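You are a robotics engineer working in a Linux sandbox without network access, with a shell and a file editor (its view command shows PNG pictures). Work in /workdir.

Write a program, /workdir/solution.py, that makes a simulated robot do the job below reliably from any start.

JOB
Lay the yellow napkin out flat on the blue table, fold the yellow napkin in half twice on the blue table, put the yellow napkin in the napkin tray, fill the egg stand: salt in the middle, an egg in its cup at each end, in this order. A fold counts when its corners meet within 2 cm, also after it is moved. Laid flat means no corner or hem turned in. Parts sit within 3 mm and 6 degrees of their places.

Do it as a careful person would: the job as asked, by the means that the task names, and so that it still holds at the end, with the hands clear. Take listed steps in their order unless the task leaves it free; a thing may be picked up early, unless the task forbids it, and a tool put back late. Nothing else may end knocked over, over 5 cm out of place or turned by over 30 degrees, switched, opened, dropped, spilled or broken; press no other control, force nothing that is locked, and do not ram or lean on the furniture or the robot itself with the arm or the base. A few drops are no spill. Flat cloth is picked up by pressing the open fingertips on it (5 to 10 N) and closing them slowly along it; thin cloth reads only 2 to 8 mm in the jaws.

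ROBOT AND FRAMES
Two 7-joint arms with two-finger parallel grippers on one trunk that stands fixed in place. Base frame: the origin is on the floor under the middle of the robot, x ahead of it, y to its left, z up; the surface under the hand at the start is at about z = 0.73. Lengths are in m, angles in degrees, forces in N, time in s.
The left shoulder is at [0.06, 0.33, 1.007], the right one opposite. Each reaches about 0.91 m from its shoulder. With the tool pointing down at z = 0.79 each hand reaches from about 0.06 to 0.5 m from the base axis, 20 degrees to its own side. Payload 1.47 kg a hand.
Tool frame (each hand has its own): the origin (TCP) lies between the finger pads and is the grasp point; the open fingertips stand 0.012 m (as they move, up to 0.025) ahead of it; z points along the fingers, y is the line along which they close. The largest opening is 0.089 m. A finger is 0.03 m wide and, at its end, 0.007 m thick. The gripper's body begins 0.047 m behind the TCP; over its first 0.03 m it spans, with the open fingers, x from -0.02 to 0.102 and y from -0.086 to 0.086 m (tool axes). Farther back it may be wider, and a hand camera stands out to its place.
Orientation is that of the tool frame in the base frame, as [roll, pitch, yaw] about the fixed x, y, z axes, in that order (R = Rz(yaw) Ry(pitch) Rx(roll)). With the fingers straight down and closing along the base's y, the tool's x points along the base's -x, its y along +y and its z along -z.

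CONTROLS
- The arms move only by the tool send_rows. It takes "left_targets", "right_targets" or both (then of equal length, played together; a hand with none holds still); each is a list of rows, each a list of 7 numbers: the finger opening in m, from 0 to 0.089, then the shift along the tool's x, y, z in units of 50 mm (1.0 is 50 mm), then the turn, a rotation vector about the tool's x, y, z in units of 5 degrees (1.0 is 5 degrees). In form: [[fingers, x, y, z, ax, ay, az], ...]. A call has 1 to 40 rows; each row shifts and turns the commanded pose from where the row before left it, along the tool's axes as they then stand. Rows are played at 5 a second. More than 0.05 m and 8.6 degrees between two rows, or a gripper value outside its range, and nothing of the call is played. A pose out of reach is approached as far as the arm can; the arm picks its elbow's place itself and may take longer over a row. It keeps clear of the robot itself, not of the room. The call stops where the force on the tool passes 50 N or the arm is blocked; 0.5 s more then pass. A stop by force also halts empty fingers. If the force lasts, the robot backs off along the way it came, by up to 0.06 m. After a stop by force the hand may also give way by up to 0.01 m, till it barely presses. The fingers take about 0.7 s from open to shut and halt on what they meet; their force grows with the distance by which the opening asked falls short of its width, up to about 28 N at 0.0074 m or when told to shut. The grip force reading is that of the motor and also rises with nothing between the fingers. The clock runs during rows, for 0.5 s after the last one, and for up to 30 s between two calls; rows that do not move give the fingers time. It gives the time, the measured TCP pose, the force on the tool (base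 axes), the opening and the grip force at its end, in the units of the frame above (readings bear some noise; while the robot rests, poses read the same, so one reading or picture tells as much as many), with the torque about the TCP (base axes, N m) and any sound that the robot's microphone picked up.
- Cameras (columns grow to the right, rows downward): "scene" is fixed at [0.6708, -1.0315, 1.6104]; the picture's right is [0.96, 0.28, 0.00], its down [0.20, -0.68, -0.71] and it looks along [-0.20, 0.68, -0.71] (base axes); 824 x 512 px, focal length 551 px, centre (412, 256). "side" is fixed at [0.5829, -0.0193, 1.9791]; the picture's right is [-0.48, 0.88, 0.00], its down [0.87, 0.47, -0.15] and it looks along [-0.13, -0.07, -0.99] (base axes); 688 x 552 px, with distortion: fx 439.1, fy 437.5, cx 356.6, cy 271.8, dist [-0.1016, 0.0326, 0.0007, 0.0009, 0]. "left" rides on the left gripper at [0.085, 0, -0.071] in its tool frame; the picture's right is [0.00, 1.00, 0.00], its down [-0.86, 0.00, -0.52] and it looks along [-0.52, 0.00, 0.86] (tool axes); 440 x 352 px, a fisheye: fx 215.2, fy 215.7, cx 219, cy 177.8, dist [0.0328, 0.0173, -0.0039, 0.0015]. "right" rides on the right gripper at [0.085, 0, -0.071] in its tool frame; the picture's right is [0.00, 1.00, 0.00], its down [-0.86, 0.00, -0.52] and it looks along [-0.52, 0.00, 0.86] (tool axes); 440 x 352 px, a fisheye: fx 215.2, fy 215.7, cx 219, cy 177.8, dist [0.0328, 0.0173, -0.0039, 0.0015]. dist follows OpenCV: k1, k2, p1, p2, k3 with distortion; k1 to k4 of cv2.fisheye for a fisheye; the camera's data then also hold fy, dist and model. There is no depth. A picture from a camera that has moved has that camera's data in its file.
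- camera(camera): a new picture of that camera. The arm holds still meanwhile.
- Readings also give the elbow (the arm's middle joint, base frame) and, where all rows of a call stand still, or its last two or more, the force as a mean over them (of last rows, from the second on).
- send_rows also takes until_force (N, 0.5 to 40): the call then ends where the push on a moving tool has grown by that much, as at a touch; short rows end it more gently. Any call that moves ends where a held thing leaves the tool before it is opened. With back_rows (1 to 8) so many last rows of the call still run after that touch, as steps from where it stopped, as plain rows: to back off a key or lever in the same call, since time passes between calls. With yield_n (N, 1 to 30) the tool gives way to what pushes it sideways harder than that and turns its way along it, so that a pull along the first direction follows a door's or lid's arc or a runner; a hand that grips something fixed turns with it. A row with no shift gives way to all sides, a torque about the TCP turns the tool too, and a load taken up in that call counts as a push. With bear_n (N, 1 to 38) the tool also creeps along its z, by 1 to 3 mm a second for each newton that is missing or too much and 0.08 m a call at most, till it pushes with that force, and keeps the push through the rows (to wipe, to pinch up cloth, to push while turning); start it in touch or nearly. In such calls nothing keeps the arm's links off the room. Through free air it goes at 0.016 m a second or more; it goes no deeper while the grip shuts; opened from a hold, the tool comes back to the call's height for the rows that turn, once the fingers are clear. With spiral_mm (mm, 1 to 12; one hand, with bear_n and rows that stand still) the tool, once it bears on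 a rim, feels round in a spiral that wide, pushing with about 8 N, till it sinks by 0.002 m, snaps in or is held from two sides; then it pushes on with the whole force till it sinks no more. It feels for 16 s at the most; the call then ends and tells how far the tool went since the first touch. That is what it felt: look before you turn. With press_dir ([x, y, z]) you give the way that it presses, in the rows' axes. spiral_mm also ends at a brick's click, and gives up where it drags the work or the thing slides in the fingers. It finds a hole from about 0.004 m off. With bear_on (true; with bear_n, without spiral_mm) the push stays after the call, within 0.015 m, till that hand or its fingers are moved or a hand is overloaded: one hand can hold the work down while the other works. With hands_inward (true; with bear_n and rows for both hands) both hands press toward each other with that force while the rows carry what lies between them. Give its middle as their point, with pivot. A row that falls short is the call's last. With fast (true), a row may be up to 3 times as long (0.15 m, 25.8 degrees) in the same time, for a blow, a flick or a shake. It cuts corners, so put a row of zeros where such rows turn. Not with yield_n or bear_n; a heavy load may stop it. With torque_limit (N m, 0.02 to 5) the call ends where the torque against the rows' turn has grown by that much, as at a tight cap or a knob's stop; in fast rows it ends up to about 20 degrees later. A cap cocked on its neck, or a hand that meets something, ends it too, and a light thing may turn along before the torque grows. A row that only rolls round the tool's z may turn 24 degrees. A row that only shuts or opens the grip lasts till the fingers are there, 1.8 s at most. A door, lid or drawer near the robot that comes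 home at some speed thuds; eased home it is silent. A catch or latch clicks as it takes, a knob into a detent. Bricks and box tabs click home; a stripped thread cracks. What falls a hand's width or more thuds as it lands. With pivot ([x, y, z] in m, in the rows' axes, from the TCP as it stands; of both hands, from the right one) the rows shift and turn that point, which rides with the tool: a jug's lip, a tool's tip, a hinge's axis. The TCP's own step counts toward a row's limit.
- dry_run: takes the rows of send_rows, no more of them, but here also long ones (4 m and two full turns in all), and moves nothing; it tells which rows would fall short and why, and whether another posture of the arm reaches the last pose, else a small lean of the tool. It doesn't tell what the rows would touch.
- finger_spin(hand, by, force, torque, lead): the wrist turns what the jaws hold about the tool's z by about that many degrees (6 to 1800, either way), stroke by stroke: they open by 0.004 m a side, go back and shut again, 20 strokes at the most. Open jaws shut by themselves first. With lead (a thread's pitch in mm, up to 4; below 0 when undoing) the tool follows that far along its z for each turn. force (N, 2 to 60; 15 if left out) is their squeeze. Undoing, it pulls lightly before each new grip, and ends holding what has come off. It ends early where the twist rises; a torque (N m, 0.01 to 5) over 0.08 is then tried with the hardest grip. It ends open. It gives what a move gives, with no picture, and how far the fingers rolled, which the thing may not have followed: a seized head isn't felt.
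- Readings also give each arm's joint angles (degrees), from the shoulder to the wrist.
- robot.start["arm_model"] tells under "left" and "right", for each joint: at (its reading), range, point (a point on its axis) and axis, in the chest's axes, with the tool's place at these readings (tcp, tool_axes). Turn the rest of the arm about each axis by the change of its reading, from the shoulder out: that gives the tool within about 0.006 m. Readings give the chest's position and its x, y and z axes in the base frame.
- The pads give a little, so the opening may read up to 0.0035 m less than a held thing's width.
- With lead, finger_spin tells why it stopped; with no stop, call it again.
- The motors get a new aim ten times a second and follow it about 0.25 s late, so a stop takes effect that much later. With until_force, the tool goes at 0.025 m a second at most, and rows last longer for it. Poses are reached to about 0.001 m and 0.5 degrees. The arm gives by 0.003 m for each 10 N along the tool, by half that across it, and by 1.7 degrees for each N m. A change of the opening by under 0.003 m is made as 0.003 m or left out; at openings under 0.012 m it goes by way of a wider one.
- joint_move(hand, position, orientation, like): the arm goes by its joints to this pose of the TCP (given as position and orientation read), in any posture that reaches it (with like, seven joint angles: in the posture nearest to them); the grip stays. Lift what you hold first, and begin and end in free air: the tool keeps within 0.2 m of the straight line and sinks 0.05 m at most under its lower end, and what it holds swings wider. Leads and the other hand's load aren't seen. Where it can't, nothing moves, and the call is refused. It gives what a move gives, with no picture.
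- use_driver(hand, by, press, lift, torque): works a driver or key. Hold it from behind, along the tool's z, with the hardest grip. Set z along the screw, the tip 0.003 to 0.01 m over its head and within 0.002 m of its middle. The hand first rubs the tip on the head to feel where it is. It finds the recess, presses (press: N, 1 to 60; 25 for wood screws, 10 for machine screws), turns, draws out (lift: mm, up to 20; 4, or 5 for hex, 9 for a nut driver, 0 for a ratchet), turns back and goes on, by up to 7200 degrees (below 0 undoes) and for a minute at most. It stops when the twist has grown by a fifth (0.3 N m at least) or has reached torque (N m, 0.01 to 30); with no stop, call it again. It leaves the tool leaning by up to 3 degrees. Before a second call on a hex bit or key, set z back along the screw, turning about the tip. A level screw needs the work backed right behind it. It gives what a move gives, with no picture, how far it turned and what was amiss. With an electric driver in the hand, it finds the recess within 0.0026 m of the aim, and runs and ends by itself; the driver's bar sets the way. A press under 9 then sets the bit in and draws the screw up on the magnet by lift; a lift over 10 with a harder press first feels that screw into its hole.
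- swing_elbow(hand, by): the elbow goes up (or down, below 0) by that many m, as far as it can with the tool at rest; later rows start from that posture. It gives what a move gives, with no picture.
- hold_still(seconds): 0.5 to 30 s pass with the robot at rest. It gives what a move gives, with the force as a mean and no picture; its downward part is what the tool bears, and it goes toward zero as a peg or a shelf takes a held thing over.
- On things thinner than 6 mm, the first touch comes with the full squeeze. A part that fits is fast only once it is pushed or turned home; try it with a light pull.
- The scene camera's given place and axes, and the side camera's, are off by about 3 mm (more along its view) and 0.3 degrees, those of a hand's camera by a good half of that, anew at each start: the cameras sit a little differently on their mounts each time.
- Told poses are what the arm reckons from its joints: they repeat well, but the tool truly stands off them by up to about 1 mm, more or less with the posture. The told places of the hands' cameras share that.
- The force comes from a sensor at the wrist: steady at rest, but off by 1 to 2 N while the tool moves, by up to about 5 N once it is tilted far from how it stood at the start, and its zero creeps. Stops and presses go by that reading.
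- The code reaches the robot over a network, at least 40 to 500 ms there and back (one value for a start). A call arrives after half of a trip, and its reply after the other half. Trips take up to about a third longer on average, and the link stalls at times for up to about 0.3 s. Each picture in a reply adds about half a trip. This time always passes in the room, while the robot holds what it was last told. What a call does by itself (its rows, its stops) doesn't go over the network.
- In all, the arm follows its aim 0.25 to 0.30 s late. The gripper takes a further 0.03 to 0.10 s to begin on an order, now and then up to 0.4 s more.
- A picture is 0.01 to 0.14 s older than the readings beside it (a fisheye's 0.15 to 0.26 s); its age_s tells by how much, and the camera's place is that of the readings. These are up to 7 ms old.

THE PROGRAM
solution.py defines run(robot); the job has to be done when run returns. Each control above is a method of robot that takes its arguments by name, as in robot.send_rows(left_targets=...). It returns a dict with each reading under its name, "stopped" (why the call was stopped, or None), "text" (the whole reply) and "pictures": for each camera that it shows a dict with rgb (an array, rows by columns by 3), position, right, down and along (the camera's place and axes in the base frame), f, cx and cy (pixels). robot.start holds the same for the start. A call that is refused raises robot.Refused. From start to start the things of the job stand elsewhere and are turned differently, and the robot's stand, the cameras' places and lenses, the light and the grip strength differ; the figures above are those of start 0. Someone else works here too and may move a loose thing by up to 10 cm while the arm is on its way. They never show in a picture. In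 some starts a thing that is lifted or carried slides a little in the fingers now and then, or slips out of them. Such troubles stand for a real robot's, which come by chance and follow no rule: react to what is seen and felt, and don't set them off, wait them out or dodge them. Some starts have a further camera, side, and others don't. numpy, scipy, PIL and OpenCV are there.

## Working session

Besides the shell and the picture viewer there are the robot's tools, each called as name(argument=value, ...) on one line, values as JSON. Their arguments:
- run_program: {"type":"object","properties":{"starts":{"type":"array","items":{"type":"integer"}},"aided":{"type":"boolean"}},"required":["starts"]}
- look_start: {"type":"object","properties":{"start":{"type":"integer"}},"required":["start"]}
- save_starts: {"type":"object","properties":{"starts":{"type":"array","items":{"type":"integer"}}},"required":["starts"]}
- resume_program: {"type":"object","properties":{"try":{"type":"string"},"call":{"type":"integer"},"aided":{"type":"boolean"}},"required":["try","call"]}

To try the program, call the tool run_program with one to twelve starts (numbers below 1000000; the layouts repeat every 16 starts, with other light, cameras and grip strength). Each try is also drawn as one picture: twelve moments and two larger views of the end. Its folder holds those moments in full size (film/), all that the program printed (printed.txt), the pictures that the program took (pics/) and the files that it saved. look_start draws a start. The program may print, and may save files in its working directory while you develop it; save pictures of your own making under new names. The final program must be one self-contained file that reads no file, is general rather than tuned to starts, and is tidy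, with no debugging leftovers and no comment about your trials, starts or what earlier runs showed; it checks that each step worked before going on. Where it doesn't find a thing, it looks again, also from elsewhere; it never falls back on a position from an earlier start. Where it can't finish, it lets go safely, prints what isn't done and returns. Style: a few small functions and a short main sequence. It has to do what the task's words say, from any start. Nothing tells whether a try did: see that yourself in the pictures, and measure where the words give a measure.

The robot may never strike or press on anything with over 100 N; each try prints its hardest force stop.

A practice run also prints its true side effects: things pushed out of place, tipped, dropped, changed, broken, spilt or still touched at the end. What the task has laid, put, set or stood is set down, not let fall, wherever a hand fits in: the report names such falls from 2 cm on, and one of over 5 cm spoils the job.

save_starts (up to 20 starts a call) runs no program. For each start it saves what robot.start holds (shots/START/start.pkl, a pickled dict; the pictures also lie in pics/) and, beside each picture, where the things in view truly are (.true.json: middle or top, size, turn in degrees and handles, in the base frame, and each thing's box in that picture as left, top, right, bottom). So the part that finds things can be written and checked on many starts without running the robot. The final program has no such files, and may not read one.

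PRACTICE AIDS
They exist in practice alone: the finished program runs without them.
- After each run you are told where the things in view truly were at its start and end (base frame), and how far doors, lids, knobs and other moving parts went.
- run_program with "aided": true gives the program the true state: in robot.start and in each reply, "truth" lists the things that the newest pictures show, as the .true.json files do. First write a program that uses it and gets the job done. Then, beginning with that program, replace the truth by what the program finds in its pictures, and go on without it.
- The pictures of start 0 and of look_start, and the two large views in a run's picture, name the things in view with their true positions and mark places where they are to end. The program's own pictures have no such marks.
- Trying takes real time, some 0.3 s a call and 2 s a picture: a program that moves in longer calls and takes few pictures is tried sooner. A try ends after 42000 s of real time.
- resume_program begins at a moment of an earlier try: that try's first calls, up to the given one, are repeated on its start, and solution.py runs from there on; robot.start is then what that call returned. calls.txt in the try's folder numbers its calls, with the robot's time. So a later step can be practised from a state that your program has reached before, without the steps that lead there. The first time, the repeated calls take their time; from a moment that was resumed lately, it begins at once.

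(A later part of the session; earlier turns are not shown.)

```bash
cd /workdir; ls; wc -l src/*; cat build.sh; cat src/h_fold.py
```

```text
bak
build.sh
dev
exp
mont.py
pics
plot_layouts.py
runs
shots
solution.py
src
start0
v
x.sh
    51 src/a_head.py
   137 src/b_arms.py
   101 src/c_vision.py
   215 src/d_things.py
   364 src/e_place.py
   176 src/f_napkin.py
   322 src/g_cloth.py
   473 src/h_fold.py
   138 src/y_debug.py
    32 src/z_main.py
  2009 total
cd /workdir; cat src/[a-z]_*.py > solution.py; python3 -c "import solution"


# ---------------------------------------------------------------- sliding and folding

QUARTER = (CLOTH / 2 + 0.005,) * 2
OVERHANG = 0.029                        # of the napkin's end beyond the table's edge, to be taken by its faces
SAG = 0.008                             # slack that keeps the hands from pulling against each other
DEPTHS = np.array([0.036, 0.021])       # of the left and right fingertips under that end


def swept(corners, goal, spin, bow=np.zeros(2)):
    """The places that these points pass as their middle goes to the goal, bowing aside, and they turn about it."""
    middle = corners.mean(0)
    return np.array([middle + share * (goal - middle) + np.sin(np.pi * share) * bow + (corners - middle) @ turn(UP, share * spin)[:2, :2].T
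                     for share in np.linspace(0, 1, 7)])


def room_along(table, stages):
    return table.room(np.concatenate([resample(stage, 60) for stage in stages])).min()


def push(arms, table, spots, yaws, opening, floor=0.0):
    """Presses on the napkin and takes it along, each hand through its spots and yaws; False if the arms cannot."""
    def pose(stage, height):
        return {h: tips_at(xy[stage], height, reaching(h, at(xy[stage], TABLE + TIPS + height), yaws[h][stage]), opening) for h, xy in spots.items()}
    path = [pose(stage, floor) for stage in range(7)]
    if not all(is_clear(table, leg) for leg in path) or not arms.can(pose(0, 0.12), *path[::2]):
        return False
    if arms.travel(pose(0, 0.12)) or not bear_down(arms, path[0], 4):
        return False
    sunk = {h: UP * (arms.position(h)[2] - path[0][h][0][2]) for h in spots}
    arms.move(*({h: (p + sunk[h], axes) for h, (p, axes, _) in leg.items()} for leg in path[1:]), step=0.015, bear_n=4)
    arms.move({'step': 0.015, **{h: (arms.position(h) + UP * 0.03,) for h in spots}}, {h: (arms.position(h) + UP * 0.11,) for h in spots})
    truth(arms, 'slid')
    return True


def slide(arms, table, outline, way, centre, spins):
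    """Brings the napkin to this centre with both hands and turns it by one of the spins; gives that spin."""
    corners = outline.facing(-way)
    shift = (centre - corners.mean(0)) @ way
    for spin in spins:
        goal = centre + (max(0, table.front + 0.02 - swept(corners, centre, spin)[-1, :, 0].min()), 0)
        routes = [swept(corners, goal, spin, bow) for bow in sorted(np.mgrid[-0.09:0.04:0.03, -0.04:0.05:0.02].reshape(2, -1).T, key=np.linalg.norm)]
        stages = max(routes, key=lambda route: min(0.012, room_along(table, route), route[..., 0].min() - table.front))
        depths = (0.6, 0.4) if spin < -30 else (0.7 if shift > 0 else 0.2,) * 2
        spots = {h: np.array([(1 - depth) * side, (1 - depth) * (1 - side), depth * (1 - side), depth * side]) @ stages
                 for h, depth, side in zip(HANDS, depths, (0.88, 0.12))}
        log('SLIDE', spin, goal - corners.mean(0))
        if push(arms, table, spots, {h: 180 * SIDE[h] + spin * np.linspace(-0.5, 0.5, 7) for h in HANDS}, 0.012):
            return spin
    raise Failed('there is no room to slide the napkin')


def choose_lane(table, patch, width, yaws):
    """The point on the table's front edge and the yaw from which a strip of this width has the most room."""
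    def merit(lane):
        y, yaw = lane
        strip = box((table.front, y) + 0.12 * heading(yaw), (0.24, width), yaw)
        return min(0.025, table.room(resample(strip, 80)).min()) - 0.05 * abs(y - patch.centre[1]) - 0.0003 * abs(yaw)
    y, yaw = max(itertools.product(patch.centre[1] + np.linspace(-0.05, 0.05, 21), yaws), key=merit)
    return np.array([table.front, y]), yaw


class Hem(Bar):
    """Two pinches, with the cameras outward, near the ends of one hem."""
    hang, trail = CLOTH - HEM_BITE, 0.234

    def __init__(self, grips, inset):
        super().__init__(grips)
        self.insets = np.array([inset, inset])

    def landing(self, lower, yaw):
        """Poses that let the held corners down on these two and leave them."""
        end = lower.mean(0) + 0.0195 * heading(yaw) - 0.0015 * heading(yaw + 90)
        return self.laying(end, yaw - 1.7, -heading(yaw), ((0.02, 0.017),), LOOSEN, 0.013)


class Clamps:
    """Both hands, pointing down and inward from the sides, with the napkin's overhanging end between their pads."""
    hands, yaw, hang, trail, insets = HANDS, 0.0, 0.32, 0.214, DEPTHS + 0.005

    def __init__(self, front, sides, pitches):
        tips = sides - DEPTHS * (1, -1)
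        self.front, self.pitches = front, dict(zip(HANDS, pitches))
        self.middle, self.span = np.array([front - 0.02, tips.mean()]), tips[0] - tips[1] - 0.02

    def hand_pose(self, hand, middle, height, yaw, opening, out):
        """A hand with the tip of its lower pad so high and so far out; it leans back when it is high in front of the table."""
        lean = 40 * ramp(self.front - middle[0], -0.04, 0.03) * ramp(height, 0.05, 0.15)
        pitch = self.pitches[hand] - 10 * (hand == 'left' and out < 0.06) * ramp(height, -0.012, 0.006)
        axes = turn(UP, yaw) @ turn((0, 1, 0), lean) @ turn((SIDE[hand], 0, 0), pitch - 90) @ down(180)
        tip = at(middle + SIDE[hand] * (self.span / 2 + out) * heading(yaw + 90), TABLE + height)
        return tip - (TIPS - 0.014 * (opening / OPEN) ** 3) * axes[:, 2] + SIDE[hand] * opening / 2 * axes[:, 1], axes, opening

    def pose(self, middle, height, yaw, opening=0.0, out=0.0):
        return {h: self.hand_pose(h, middle, height, yaw, opening, out) for h in HANDS}

    def taking(self):
        """Poses that bring the lower fingers down beside the end, one after the other in under it, and shut the upper ones on it."""
        beside, rising = (0.02, 0.05, 0.055), (-0.008, 0.045, 0.01)
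        stages = ((beside, (-0.044, 0.08, 0.06), (-0.044, 0.085, 0.018), rising, rising),
                  (beside, (-0.026, 0.056, 0.04), (-0.026, 0.056, 0.04), (-0.026, 0.056, 0.015), rising))
        low = [{h: self.hand_pose(h, self.middle - (back, 0), height, 0, opening, out)
                for h, back, (height, opening, out) in zip(HANDS, (0.005, 0.009), pair)} for pair in zip(*stages)]
        return [self.pose(self.middle + (0.02, 0), 0.09, 0, 0.05, 0.06), *low, *(self.pose(self.middle, 0.007, 0, opening) for opening in (0.035, 0))]

    def lifted(self):
        return self.pose(self.middle + (0.008, 0), 0.045, 0)

    def landing(self, lower, yaw):
        """Poses that let the held corners down on these two, going by the open side, and leave them."""
        end = lower[0] - (self.span / 2 + 0.041) * heading(yaw + 90) + 0.006 * heading(yaw)
        stages = (0.04, 0.03, 0, 0), (0.015, 0.018, 0, 0), (0, 0.016, 0, 0), (0, 0.016, 0.02, 0), (0, 0.018, 0.02, 0.03), (0, 0.035, 0.02, 0.052), (0, 0.12, 0.02, 0.052)
        return [self.pose(end + ahead * heading(yaw), height, yaw, opening, out) for ahead, height, opening, out in stages]


def doubling(bar, edge, yaw, out):
    """Where the free end comes to lie, and the poses that hang it so far out over the table's edge, drag it there and turn back."""
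    way, skew = heading(yaw), bar.span / 2 * abs(np.sin(np.radians(yaw)))
    end, start = edge + (0.03 + skew) * way, edge - (out + skew) * way
    forth = [(start, bar.hang + 0.01), (start, 0.18 if out > 0 else bar.hang), (end + 0.02 * way, 0.15 if out > 0 else bar.hang - 0.04)]
    back = [(end + ahead * way, height) for ahead, height in ((bar.trail, 0.13), (0.165, 0.125), (0.12, 0.1), (0.08, 0.068))]
    return end, [bar.pose(xy, height, yaw) for xy, height in forth + back]


def lower_corners(bar, end, yaw):
    return end + np.outer((bar.span / 2 + bar.insets) * (1, -1), heading(yaw + 90))


def near_corners(arms, table, expected, way):
    """Both near corners, each seen by the hand beside it; one that is not seen is placed by the other."""
    seen = [near_corner(arms, table, h, xy, way) for h, xy in zip(HANDS, expected)]
    log('corners', *seen, 'expected', np.array(expected))
    shifts = [xy - place for xy, place in zip(seen, expected) if xy is not None]
    return expected + np.array(shifts) if shifts else None


def double(arms, table, bar, over, edge, yaw, out):
    """Hangs the napkin from the bar, lays its lower half down and the upper half back on it, corner on corner."""
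    start = doubling(bar, edge, yaw, out)[1][0]
    arms.move(*lifting(bar, over, edge, yaw, bar.hang)[:-1], start, step=0.04)
    truth(arms, 'hung')
    log('hung', *(arms.state[h + '_force'] for h in HANDS))
    posture(arms, 'hung')
    if isinstance(bar, Hem):
        stretch(arms, bar, np.mean([p + TIPS * axes[:, 2] for p, axes, _ in start.values()], 0)[:2], bar.hang + 0.01, yaw, bar.span + 0.025)
    end, legs = doubling(bar, edge, yaw, out)
    arms.move(*legs, {'rows': 2}, step=0.035)
    lower = near_corners(arms, table, lower_corners(bar, end, yaw), heading(yaw))
    truth(arms, 'look')
    lower = lower_corners(bar, end, yaw) if lower is None else lower
    lay(arms, bar.landing(lower, np.clip(bearing(lower[0] - lower[1]) - 90, yaw - 8, yaw + 8)))
    truth(arms, 'released')
    shot(arms, 'left', 'afterleft'), shot(arms, 'right', 'afterright')


def hem_between(table, corners, inset):
    """The pinches for the hem between these two corners, the left one first; None if the hands have no room there."""
    along = unit(corners[1] - corners[0])
    sites = [Site(0, xy + SIDE[h] * inset * along, normal(along), 1.0, 1.0) for h, xy in zip(HANDS, corners)]
    grips = [grip for h, site in zip(HANDS, sites) for _, grip in grips_at(table, h, site, HEM_BITE) if abs(grip.yaw) > 200]
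    return Hem(grips, inset) if len(grips) == 2 else None


def plan_first_fold(arms, table, outline, corners, edge, yaw):
    """The pinches and the distance in front of the table with which the arms can fold from this hem; None if they cannot."""
    for inset, out in itertools.product((0.018, 0.025), (0.04, 0.02, -0.02)):
        bar = hem_between(table, corners, inset)
        if bar:
            end, legs = doubling(bar, edge, yaw, out)
            if bar.can(arms, table, lifting(bar, outline.middle, edge, yaw, bar.hang) + legs + bar.landing(lower_corners(bar, end, yaw), yaw)):
                return bar, out


def fold_first(arms, table, patch, outline):
    """Folds the flat napkin in half, with its crease on the far side, or else slides it to where the hands get at its near hem."""
    corners, lane = outline.facing(-patch.away), choose_lane(table, patch, CLOTH, range(-12, 13, 4))
    plan = plan_first_fold(arms, table, outline, corners, *lane)
    if not plan or not approach(arms, patch, plan[0]):
        skew = wrapped(bearing(corners[0] + corners[3] - corners[1] - corners[2]) - 90 - patch.yaw)
        slide(arms, table, outline, patch.away, patch.point(0.01, 0), [-skew, 0])
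        return
    bar, out = plan
    seen = near_corners(arms, table, corners[:2], heading(bar.yaw))
    if seen is not None and np.abs(seen - corners[:2]).max() < 0.03:
        bar = hem_between(table, seen, bar.insets[0]) or bar
        mark(outline, bar)
        log('FOLD out', out, 'lane', *lane, 'span', bar.span)
        truth(arms, 'before')
        if not pinch(arms, bar):
            double(arms, table, bar, outline.middle, *lane, out)


def front_edge(view, rough):
    """The x of the table's front edge, from a view whose camera stood behind it; the blue's blur reaches a little beyond it."""
    near = np.abs(view.xy[:, 0, 0] - rough) < 0.02
    blue = np.exp(view.light - view.yellow)[near]
    bare = (np.abs(view.red + view.yellow)[near][-6:].max(0) < 0.16) & (blue[-6:].min(0) > 0.6)
    if near.sum() < 35 or bare.sum() < 100:
        return rough
    return view.xy[near, 0, 0][ndimage.gaussian_filter1d(np.diff(blue[:, bare].mean(1)), 1.5).argmax()] + 0.0035


def straightened(outline):
    """The corners of the half-folded napkin, the near left one first, as they would be if its near end did not droop."""
    corners = outline.facing(-heading(0))
    return np.r_[corners[:1:-1] - (CLOTH + 0.004) * unit(corners[2:].sum(0) - corners[:2].sum(0)), corners[2:]]


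def overhang(arms, table, patch, corners):
    """Slides the half-folded napkin square to the table's front edge, till its near end hangs over."""
    edge, _ = choose_lane(table, patch, CLOTH - 0.03, [0])
    spin = 90 - bearing(corners[0] + corners[3] - corners[1] - corners[2])
    turned = swept(corners, corners.mean(0), spin)[-1]
    stages = swept(corners, corners.mean(0) + edge - (OVERHANG + turned[0, 0], turned[:2, 1].mean()), spin)
    log('OVERHANG', spin, edge, stages[0])
    for depth in (0.28, 0.45):
        spots = {h: np.array([(1 - depth) * side, (1 - depth) * (1 - side), depth * (1 - side), depth * side]) @ stages for h, side in zip(HANDS, (0.88, 0.12))}
        if push(arms, table, spots, {h: 270 * SIDE[h] + spin * np.linspace(-0.5, 0.5, 7) for h in HANDS}, 0.012):
            return
    raise Failed("there is no room to slide the napkin over the table's edge")


def poise(arms, bar):
    """Brings the clamps over the napkin's end and swings the elbows till the arms can take it; False if they cannot."""
    above, *legs = bar.taking()
    if arms.travel(above):
        return False
    arms.swing_elbow('left', 0.3)
    for by in (-0.06, -0.06, 0.3):
        posture(arms, 'above')
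        if arms.can(*legs, bar.lifted(), step=0.012):
            return True
        arms.swing_elbow('right', by)
    return arms.can(*legs, bar.lifted(), step=0.012)


def plan_second_fold(arms, table, sides):
    """The flattest clamps, and the distance in front of the table, with which the arms can fold between these sides."""
    for pitches in ((48, 55), (48, 62), (48, 48), (55, 55), (55, 62), (62, 66)):
        bar = Clamps(table.front, sides, pitches)
        if all(is_clear(table, {h: leg[h]}) for leg in bar.taking() for h in HANDS) and poise(arms, bar):
            for out in (0.08, 0.06, 0.045, 0.03):
                end, legs = doubling(bar, bar.middle + (0.02, 0), 0, out)
                legs += bar.landing(lower_corners(bar, end, 0), 0)[2::3]
                if all(is_clear(table, {h: leg[h]}) for leg in legs for h in HANDS) and arms.can(*bar.taking(), *legs):
                    return bar, out
    raise Failed("there is no room to take the napkin at the table's edge")


def fold_second(arms, table, patch, outline):
    """Folds the half-folded napkin, whose crease is on the right, again, or else slides it to where its end can be taken."""
    corners = straightened(outline)
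    log('over', table.front - corners[:2, 0])
    if (np.abs(table.front - OVERHANG - corners[:2, 0]) > (0.007, 0.012)).any():
        return overhang(arms, table, patch, corners)
    across = outline.rim[np.abs(outline.rim[:, 0] - table.front - 0.015) < 0.01, 1]
    bar, out = plan_second_fold(arms, table, np.array([across.max() - 0.002, across.min() + 0.002]))
    log('FOLD out', out, bar.pitches, bar.middle, 'span', bar.span)
    above, beside, below, under, *rising, raised, shut = bar.taking()
    truth(arms, 'before')
    if not is_unmoved(arms, 'left', outline, corners[0] + (0.06, 0)):
        return
    stopped = arms.move(beside) or arms.move(below, under, step=0.006, until_force=15)
    posture(arms, 'under')
    log('under', *(arms.state[h + '_force'] for h in HANDS))
    stopped = stopped or arms.move(*rising, raised, {**shut, 'rows': 6}, {'rows': 1}, step=0.008)
    truth(arms, 'shut')
    log('shut', *(arms.state[h + '_force'] for h in HANDS))
    if stopped or len(holding(arms, HANDS)) < 2:
        arms.move(*[raised] * (not stopped), beside, above, step=0.02)
    else:
        bar.span -= SAG
        arms.move(bar.lifted(), step=0.015)
        log('lift', *(arms.state[h + '_force'] for h in HANDS))
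        peek(arms, HANDS, 'lift')
        double(arms, table, bar, bar.middle + (0.08, 0), bar.middle + (0.02, 0), 0, out)


def fold_in_half(arms, table, patch, outline, fold, folds):
    """Works at a fold till the napkin's outline is no longer that of so many folds; gives its outline then."""
    for attempt in range(5):
        table.front = front_edge(outline.view, table.front)
        fold(arms, table, patch, outline)
        outline = view_napkin(arms, table, patch.centre)
        if outline.misfit(folds) > 0.03:
            break
    return outline


def fold_twice(arms, table, patch, outline):
    """Folds the flat napkin toward the robot, turns its crease to the right and folds it again; gives its outline then."""
    outline = fold_in_half(arms, table, patch, outline, fold_first, 0)
    log('HALF', outline.misfit(1), outline.sides, outline.blunt)
    if outline.misfit(1) > 0.015:
        return outline
    slide(arms, table, outline, patch.away, patch.centre, (-85, -75, -60))
    return fold_in_half(arms, table, patch, view_napkin(arms, table, patch.centre), fold_second, 1)


def shake_out(arms, table, patch, outline):
    """Opens a badly folded napkin by lifting its top layer alone, which a light pinch inside the near left corner takes."""
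    for attempt in range(3):
        corner = outline.nearest(outline.middle + (-0.3, 0.3))
        inside = corner + 0.04 * unit(outline.middle - corner)
        sites = [Site(0, inside - 0.015 * way, way, 0.0, 0.0) for way in CIRCLE[::15]]
        choices = [(-cost, Bar([grip], patch.yaw), False) for site in sites for h in HANDS for cost, grip in grips_at(table, h, site, 0.026)]
        spread(arms, table, patch, outline, *choose_bar(arms, table, patch, outline, choices, False), force=4)
        outline = view_napkin(arms, table, patch.centre)
        log('UNFOLD', outline.misfit(1), outline.misfit(2))
        if min(outline.misfit(1), outline.misfit(2)) > 0.035:
            break
    return outline


def stagger(arms, outline):
    """How far inside the folded napkin's open corner, seen closely, the edges of its upper layers show."""
    corner, right, _, left = outline.facing(-heading(0))
    arms.travel({'right': aside('right', outline.middle), 'left': (at(corner + (-0.07, 0), 0.95), down(180))})
    view = Overhead(look_down(arms, corner + (0.01, 0), height=0.81), corner, 0.055, TABLE + 0.005, 0.0005)
    arms.travel({'left': (at(arms.position('left'), 0.95),)}, {'left': aside('left', outline.middle)})
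    inward = (view.xy - corner) @ np.c_[unit(right - corner), unit(left - corner)]
    cloth = morph((view.red + view.yellow > 0.25) & (np.abs(inward - 0.01).max(-1) < 0.025), cv2.MORPH_ERODE, 4)
    shade, stripe = (np.stack(np.gradient(ndimage.gaussian_filter(plane, 1.3))) for plane in (view.light, view.yellow))
    sudden = np.linalg.norm(shade - ndimage.median_filter(shade, (1, 15, 15)), axis=0)
    edges = cloth & (sudden - 0.5 * ndimage.maximum_filter(np.linalg.norm(stripe, axis=0), 3) > 0.01)
    note_close(arms, view, edges)
    return np.sort((inward[edges] - inward[cloth].min(0)).min(-1))[-40] + 0.002 if edges.sum() > 40 else 0.0


def fold_napkin(arms, table, patch):
    """Lays the napkin flat and folds it twice, anew while the folds are not true; gives its outline."""
    outline = view_napkin(arms, table, patch.centre)
    for attempt, slack in enumerate((0.0155, 0.0165, 0.018, 0.021, 0.025)):
        try:
            if attempt and min(outline.misfit(1), outline.misfit(2)) < 0.035:
                outline = shake_out(arms, table, patch, outline)
            outline = fold_twice(arms, table, patch, lay_flat(arms, table, patch, outline))
        except Failed as error:
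            print(f'Starting on the napkin again: {error}')
            withdraw(arms, table)
            outline = view_napkin(arms, table, patch.centre)
        log('QUARTER', outline.misfit(2), outline.sides, outline.blunt)
        flaw = outline.misfit(2) + 0.7 * stagger(arms, outline) if outline.misfit(2) < 0.03 else 1  # debug
        log('FLAW', flaw, slack)
        if flaw < slack:
            return outline
        if arms.state['time'] > 1100: break  # debug
    raise Failed('the napkin is not folded neatly')


# ---------------------------------------------------------------- stowing

TRAY_FLOOR = 0.233
TOW_BITE = 0.04
TRAIL = 0.135           # from the towing fingers to the part of the napkin that drags


def nudge(arms, table, outline, yaw, goal, spin, floor=0.0):
    """Slides and turns the folded napkin, whose closed corner points along this yaw, with the right hand alone."""
    middle = outline.corners.mean(0)
    spots = swept(middle + np.outer((-0.015, 0.015), heading(yaw)), goal, spin)[:, 0]
    yaws = (yaw + spin / 2 + 90) % 180 - 270 + spin * np.linspace(-0.5, 0.5, 7)
    log('NUDGE', goal - middle, spin)
    return push(arms, table, {'right': spots}, {'right': yaws}, 0.055, floor)


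def closed_corner(outline, yaw):
    """The folded napkin's corner that points about along this yaw, and the yaw of its diagonal."""
    corners = outline.corners
    corner = corners[np.argmax(corners @ heading(yaw))]
    return corner, yaw + wrapped(bearing(corner - corners.mean(0)) - yaw)


def entries(tray):
    """The yaws at which the napkin may be towed into the tray, each with its cost."""
    return [(wrapped(tray.yaw + 45 + 90 * k) + askew, abs(askew) * 2) for k in range(4) for askew in range(-18, 19, 6)]


def line_up(arms, table, outline, yaw):
    """Slides the folded napkin to where a nearly straight tow leads into the tray; gives its yaw there."""
    tray, middle, choices = table.one('tray'), outline.corners.mean(0), []
    for (entry, cost), bend, distance in itertools.product(entries(tray), range(-40, 41, 10), (0.3, 0.33, 0.36)):
        goal, spin = tray.xy - distance * heading(entry + bend * 0.6), wrapped(entry + bend - yaw)
        cost += abs(bend) + 0.1 * abs(spin) + 50 * np.linalg.norm(goal - middle) + 500 * max(0, goal[0] - 0.62)
        choices.append((cost, goal, spin))

    def has_room(choice):
        _, goal, spin = choice
        stages = swept(box(middle, QUARTER, yaw + 45), goal, spin)
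        return stages[-1, :, 0].min() > table.front + 0.01 and table.room(goal + 0.12 * heading(yaw + spin)) > 0.025 and room_along(table, stages[1:]) > 0.005
    for cost, goal, spin in itertools.islice(filter(has_room, sorted(choices, key=lambda choice: choice[0])), 8):
        log('LINE', cost, goal)
        if nudge(arms, table, outline, yaw, goal, spin):
            return yaw + spin
    return yaw


def towing(start, yaw, end, entry):
    """The fingers' places and the napkin's yaws as it is towed on a smooth curve from the start to the end."""
    t, a, b = np.linspace(0, 1, 21)[:, None], start - TRAIL * heading(yaw), end - TRAIL * heading(entry)
    third = np.linalg.norm(b - a) / 3
    trail = (1 - t) ** 3 * a + 3 * t * (1 - t) * ((1 - t) * (a + third * heading(yaw)) + t * (b - third * heading(entry))) + t ** 3 * b
    yaws = yaw + wrapped(bearing(np.gradient(trail, axis=0, edge_order=2).T) - yaw)
    return trail + TRAIL * heading(yaws).T, yaws


def tow(arms, table, patch, outline, yaw):
    """Raises the folded napkin by the corner from which all its layers hang and tows it over the tray's rim; gives its yaw then."""
    (corner, yaw), tray = closed_corner(outline, yaw), table.one('tray')
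    site, choices = Site(0, outline.nearest(corner), -heading(yaw), 1.0, 1.0), []
    for entry, cost in entries(tray):
        path, yaws = towing(site.xy + TOW_BITE * site.inward, yaw, tray.xy + (0.126 - TOW_BITE) * heading(entry), entry)
        choices += [(cost + np.abs(np.diff(yaws)).sum(), path, yaws, Bar([grip], yaw)) for _, grip in grips_at(table, 'right', site, TOW_BITE)]
    for cost, path, yaws, bar in sorted(choices, key=lambda choice: choice[0])[:16]:
        gone = np.r_[0, np.cumsum(np.linalg.norm(np.diff(path, axis=0), axis=1))]
        heights = np.minimum(0.09, np.minimum(0.03 + 1.5 * gone, 0.013 + 0.9 * (gone[-1] - gone)))
        legs = [bar.pose(*stage) for stage in zip(path[1:-1], heights[1:], yaws[1:])] + bar.laying(path[-1], yaws[-1], heading(yaws[-1]), (), LOOSEN, 0.008)
        if all(map(bar.can_turn, yaws, path)) and bar.can(arms, table, legs[:-5:2] + legs[-5:]):
            mark(outline, bar)
            log('STOW', 'tray', tray.xy, tray.yaw, 'cost', cost, 'yaws', yaws[0], yaws[-1], 'final', wrapped(yaws[-1] - tray.yaw) % 90)
            if not (approach(arms, patch, bar) and is_unmoved(arms, 'right', outline, bar.middle)) or pinch(arms, bar):
                return yaw
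            truth(arms, 'lifted')
            arms.move(*legs[:-6], step=0.025)
            lay(arms, legs[-6:])
            truth(arms, 'stowed')
            return yaws[-1]
    raise Failed('there is no room to tow the napkin into the tray')


def find_tray(arms, table, outline):
    """The tray: looked for anew while it is bare, and fitted by its rim in the napkin's view once the napkin covers it."""
    tray = table.one('tray')
    if tray.gap(outline.rim).min() > 0:
        table.survey(arms, {'right': ['tray']})
    else:
        vars(tray).update(vars(refine(outline.view, likeness(outline.view, 'tray') * table.on_top(outline.view.xy), tray)[1]))
    return table.one('tray')


def square_up(arms, table, outline, yaw, over):
    """Slides the folded napkin's open corner into the tray's corner and so far beyond, where the rim evens its layers."""
    tray, middle = table.one('tray'), outline.corners.mean(0)
    spin = 45 - (yaw - tray.yaw) % 90
    sides = heading(yaw + np.array([-45, 45]))
    rim = (outline.rim - middle) @ sides
    reach = -rim[(rim < -0.045).all(1)].min(0)
    log('SQUARE', over, spin, reach, TRAY_FLOOR / 2 + (middle - tray.xy) @ heading(yaw + spin + np.array([-45, 45])) - reach)
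    return nudge(arms, table, outline, yaw, tray.xy - heading(yaw + spin + np.array([-45, 45])) @ (TRAY_FLOOR / 2 + over - reach), spin, 0.006)


def stow(arms, table, patch, outline):
    """Puts the folded napkin in the tray and sees that it lies within the rim."""
    yaw, lined_up = -45, False
    for attempt in range(7):
        tray, yaw = find_tray(arms, table, outline), closed_corner(outline, yaw)[1]
        out = tray.gap(outline.rim).max()
        log('IN TRAY', out, 'yaw', yaw, (yaw - tray.yaw) % 90, outline.middle - tray.xy)
        if out < (-0.009 if attempt < 4 else 0):
            in_tray(arms, yaw)
            square_up(arms, table, outline, yaw, 0.008)
            in_tray(arms, yaw)
            return
        if out < 0.05:
            nudge(arms, table, outline, yaw, tray.xy, 45 - (yaw - tray.yaw) % 90, 0.006)
        elif lined_up or tray.gap(outline.rim).min() < 0:
            yaw = tow(arms, table, patch, outline, yaw)
        else:
            yaw, lined_up = line_up(arms, table, outline, yaw), True
        outline = view_napkin(arms, table, arms.position('right')[:2], TABLE + 0.01)
    raise Failed('the napkin is not in the tray')
```

```bash
cd /workdir; cat exp/e59.py
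```

```text
PATHS = {
    'now': ((0.165, 0.125, 1), (0.12, 0.1, 0), (0.08, 0.068, 1), (0.042, 0.034, 1)),
    'arc': ((0.165, 0.135, 1), (0.12, 0.128, 0), (0.075, 0.1, 1), (0.035, 0.05, 1)),
    'low': ((0.165, 0.125, 1), (0.12, 0.082, 0), (0.08, 0.048, 1), (0.045, 0.027, 1)),
    'far': ((0.234, 0.13, 1), (0.165, 0.125, 0), (0.08, 0.075, 1), (0.04, 0.038, 1)),
}


def tips_now(arms):
    return np.array([arms.position(h) + TIPS * arms.axes(h)[:, 2] for h in HANDS])


def rehearse(arms, table, bar, edge, yaw, out, name):
    end, legs = doubling(bar, edge, yaw, out)
    lower, now = lower_corners(bar, end, yaw), yaw
    log('REHEARSE', name, yaw, lower)
    lead = legs[:4] if name != 'far' else legs[:3]
    for k, (ahead, height, look) in enumerate(PATHS[name]):
        if k == 0:
            ahead += 0.012 * (name != 'far')
        arms.move(*lead, bar.pose(lower.mean(0) + ahead * heading(now) - 0.0015 * heading(now + 90), height, now), {'rows': 1}, step=0.035)
        lead = []
        seen = near_corners(arms, table, lower, heading(now)) if look else None
        truth(arms, f'stage{k}')
        log('at', tips_now(arms))
        if seen is not None and (k < 3 or np.abs(seen - lower).max() < 0.02):
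            lower, now = seen, np.clip(bearing(seen[0] - seen[1]) - 90, yaw - 10, yaw + 10)
    end = lower.mean(0) + 0.0195 * heading(now) - 0.0015 * heading(now + 90)
    legs = bar.laying(end, now, -heading(now), (), LOOSEN, 0.013)
    arms.move({**legs[0], 'step': 0.015}, {'rows': 1})
    truth(arms, 'stage4')
    log('at', tips_now(arms))
    return end, now, legs


def cycle(arms, table, patch, outline, rng, how):
    global MARGIN, HEM_BITE
    corners, (edge, yaw) = outline.facing(-patch.away), choose_lane(table, patch, CLOTH, range(-12, 13, 4))
    plan = plan_first_fold(arms, table, outline, corners, edge, yaw)
    if not plan or not approach(arms, patch, plan[0]):
        skew = wrapped(bearing(corners[0] + corners[3] - corners[1] - corners[2]) - 90 - patch.yaw)
        slide(arms, table, outline, patch.away, patch.point(0.01, 0), [-skew, 0])
        return False
    bar, out = plan
    seen = near_corners(arms, table, corners[:2], heading(bar.yaw))
    if seen is None or np.abs(seen - corners[:2]).max() > 0.03:
        return False
    variant = rng.choice(['A', 'B', 'C'], p=[0.16, 0.42, 0.42])
    MARGIN, HEM_BITE = {'A': (0.008, 0.026), 'B': (-0.004, 0.026), 'C': (-0.008, 0.03)}[variant]
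    bar = hem_between(table, seen, bar.insets[0]) or bar
    MARGIN, HEM_BITE = 0.008, 0.026
    mark(outline, bar)
    log('CYCLE', variant, how, 'out', out, 'yaw', yaw, 'opening', bar.grips[0].opening, bar.span)
    truth(arms, 'before')
    if pinch(arms, bar):
        log('MISSED')
        return False
    start = doubling(bar, edge, yaw, out)[1][0]
    arms.move(*lifting(bar, outline.middle, edge, yaw, bar.hang)[:-1], start, step=0.04)
    stretch(arms, bar, np.mean([p + TIPS * axes[:, 2] for p, axes, _ in start.values()], 0)[:2], bar.hang + 0.01, yaw, bar.span + 0.025)
    truth(arms, 'hung')
    log('at', tips_now(arms))
    peek(arms, HANDS, 'hang' + variant)
    for k, name in enumerate(rng.permutation(list(PATHS))[:2]):
        if len(holding(arms, HANDS)) < 2:
            log('LOST')
            break
        end, now, legs = rehearse(arms, table, bar, edge, yaw, out, str(name))
        if how == 'fold' and k == 1:
            lay(arms, legs)
            truth(arms, 'released')
            shot(arms, 'left', 'afterleft'), shot(arms, 'right', 'afterright')
            return True
        arms.move(bar.pose(end + 0.08 * heading(yaw), 0.12, yaw), bar.pose(end + 0.11 * heading(yaw), bar.hang + 0.01, yaw),
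                  *([doubling(bar, edge, yaw, out)[1][0], {'rows': 4}] if k == 0 else []), step=0.04)
    if how == 'T' and len(holding(arms, HANDS)) == 2:
        hang, start, legs = spreading(table, patch, bar, True, True)
        legs = bar.laying(patch.point(0.025 - CLOTH / 2, 0), patch.yaw, -patch.away, ((hang + 0.04, hang), (hang - 0.04, hang - 0.05), (0.02, 0.017)), LOOSEN, 0.013)
        if all(is_clear(table, leg) for leg in legs) and arms.can(*legs[:-3]):
            lay(arms, legs)
            truth(arms, 'released')
            return True
    lay_down(arms, table, patch, bar, True, False)
    truth(arms, 'away')
    return True


def run(robot):
    arms = Arms(robot)
    ARMS.append(arms)
    try:
        table = Table(arms)
        calibrate(arms, table)
        patch = choose_patch(table)
        clear_patch(arms, table, patch)
        outline = view_napkin(arms, table, patch.centre)
        calibrate_right(arms, outline.middle)
        rng, done = np.random.default_rng(layout()), layout() % 2
        outline = lay_flat(arms, table, patch, outline)
        for attempt in range(12):
            how = 'fold' if arms.state['time'] > 470 else 'TW'[done % 2]
            try:
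                table.front = front_edge(outline.view, table.front)
                worked = cycle(arms, table, patch, outline, rng, how)
                done += worked
                if worked and how == 'fold' or arms.state['time'] > 580:
                    break
                outline = view_napkin(arms, table, patch.centre)
                if not outline.is_flat(0.012):
                    outline = lay_flat(arms, table, patch, outline)
            except Failed as error:
                log('FAILED', str(error))
                withdraw(arms, table)
                if arms.state['time'] > 520:
                    break
                outline = lay_flat(arms, table, patch, view_napkin(arms, table, patch.centre))
        view_napkin(arms, table, patch.centre)
    except Exception:
        import traceback
        log(*traceback.format_exc().split('\n')[-6:])
```

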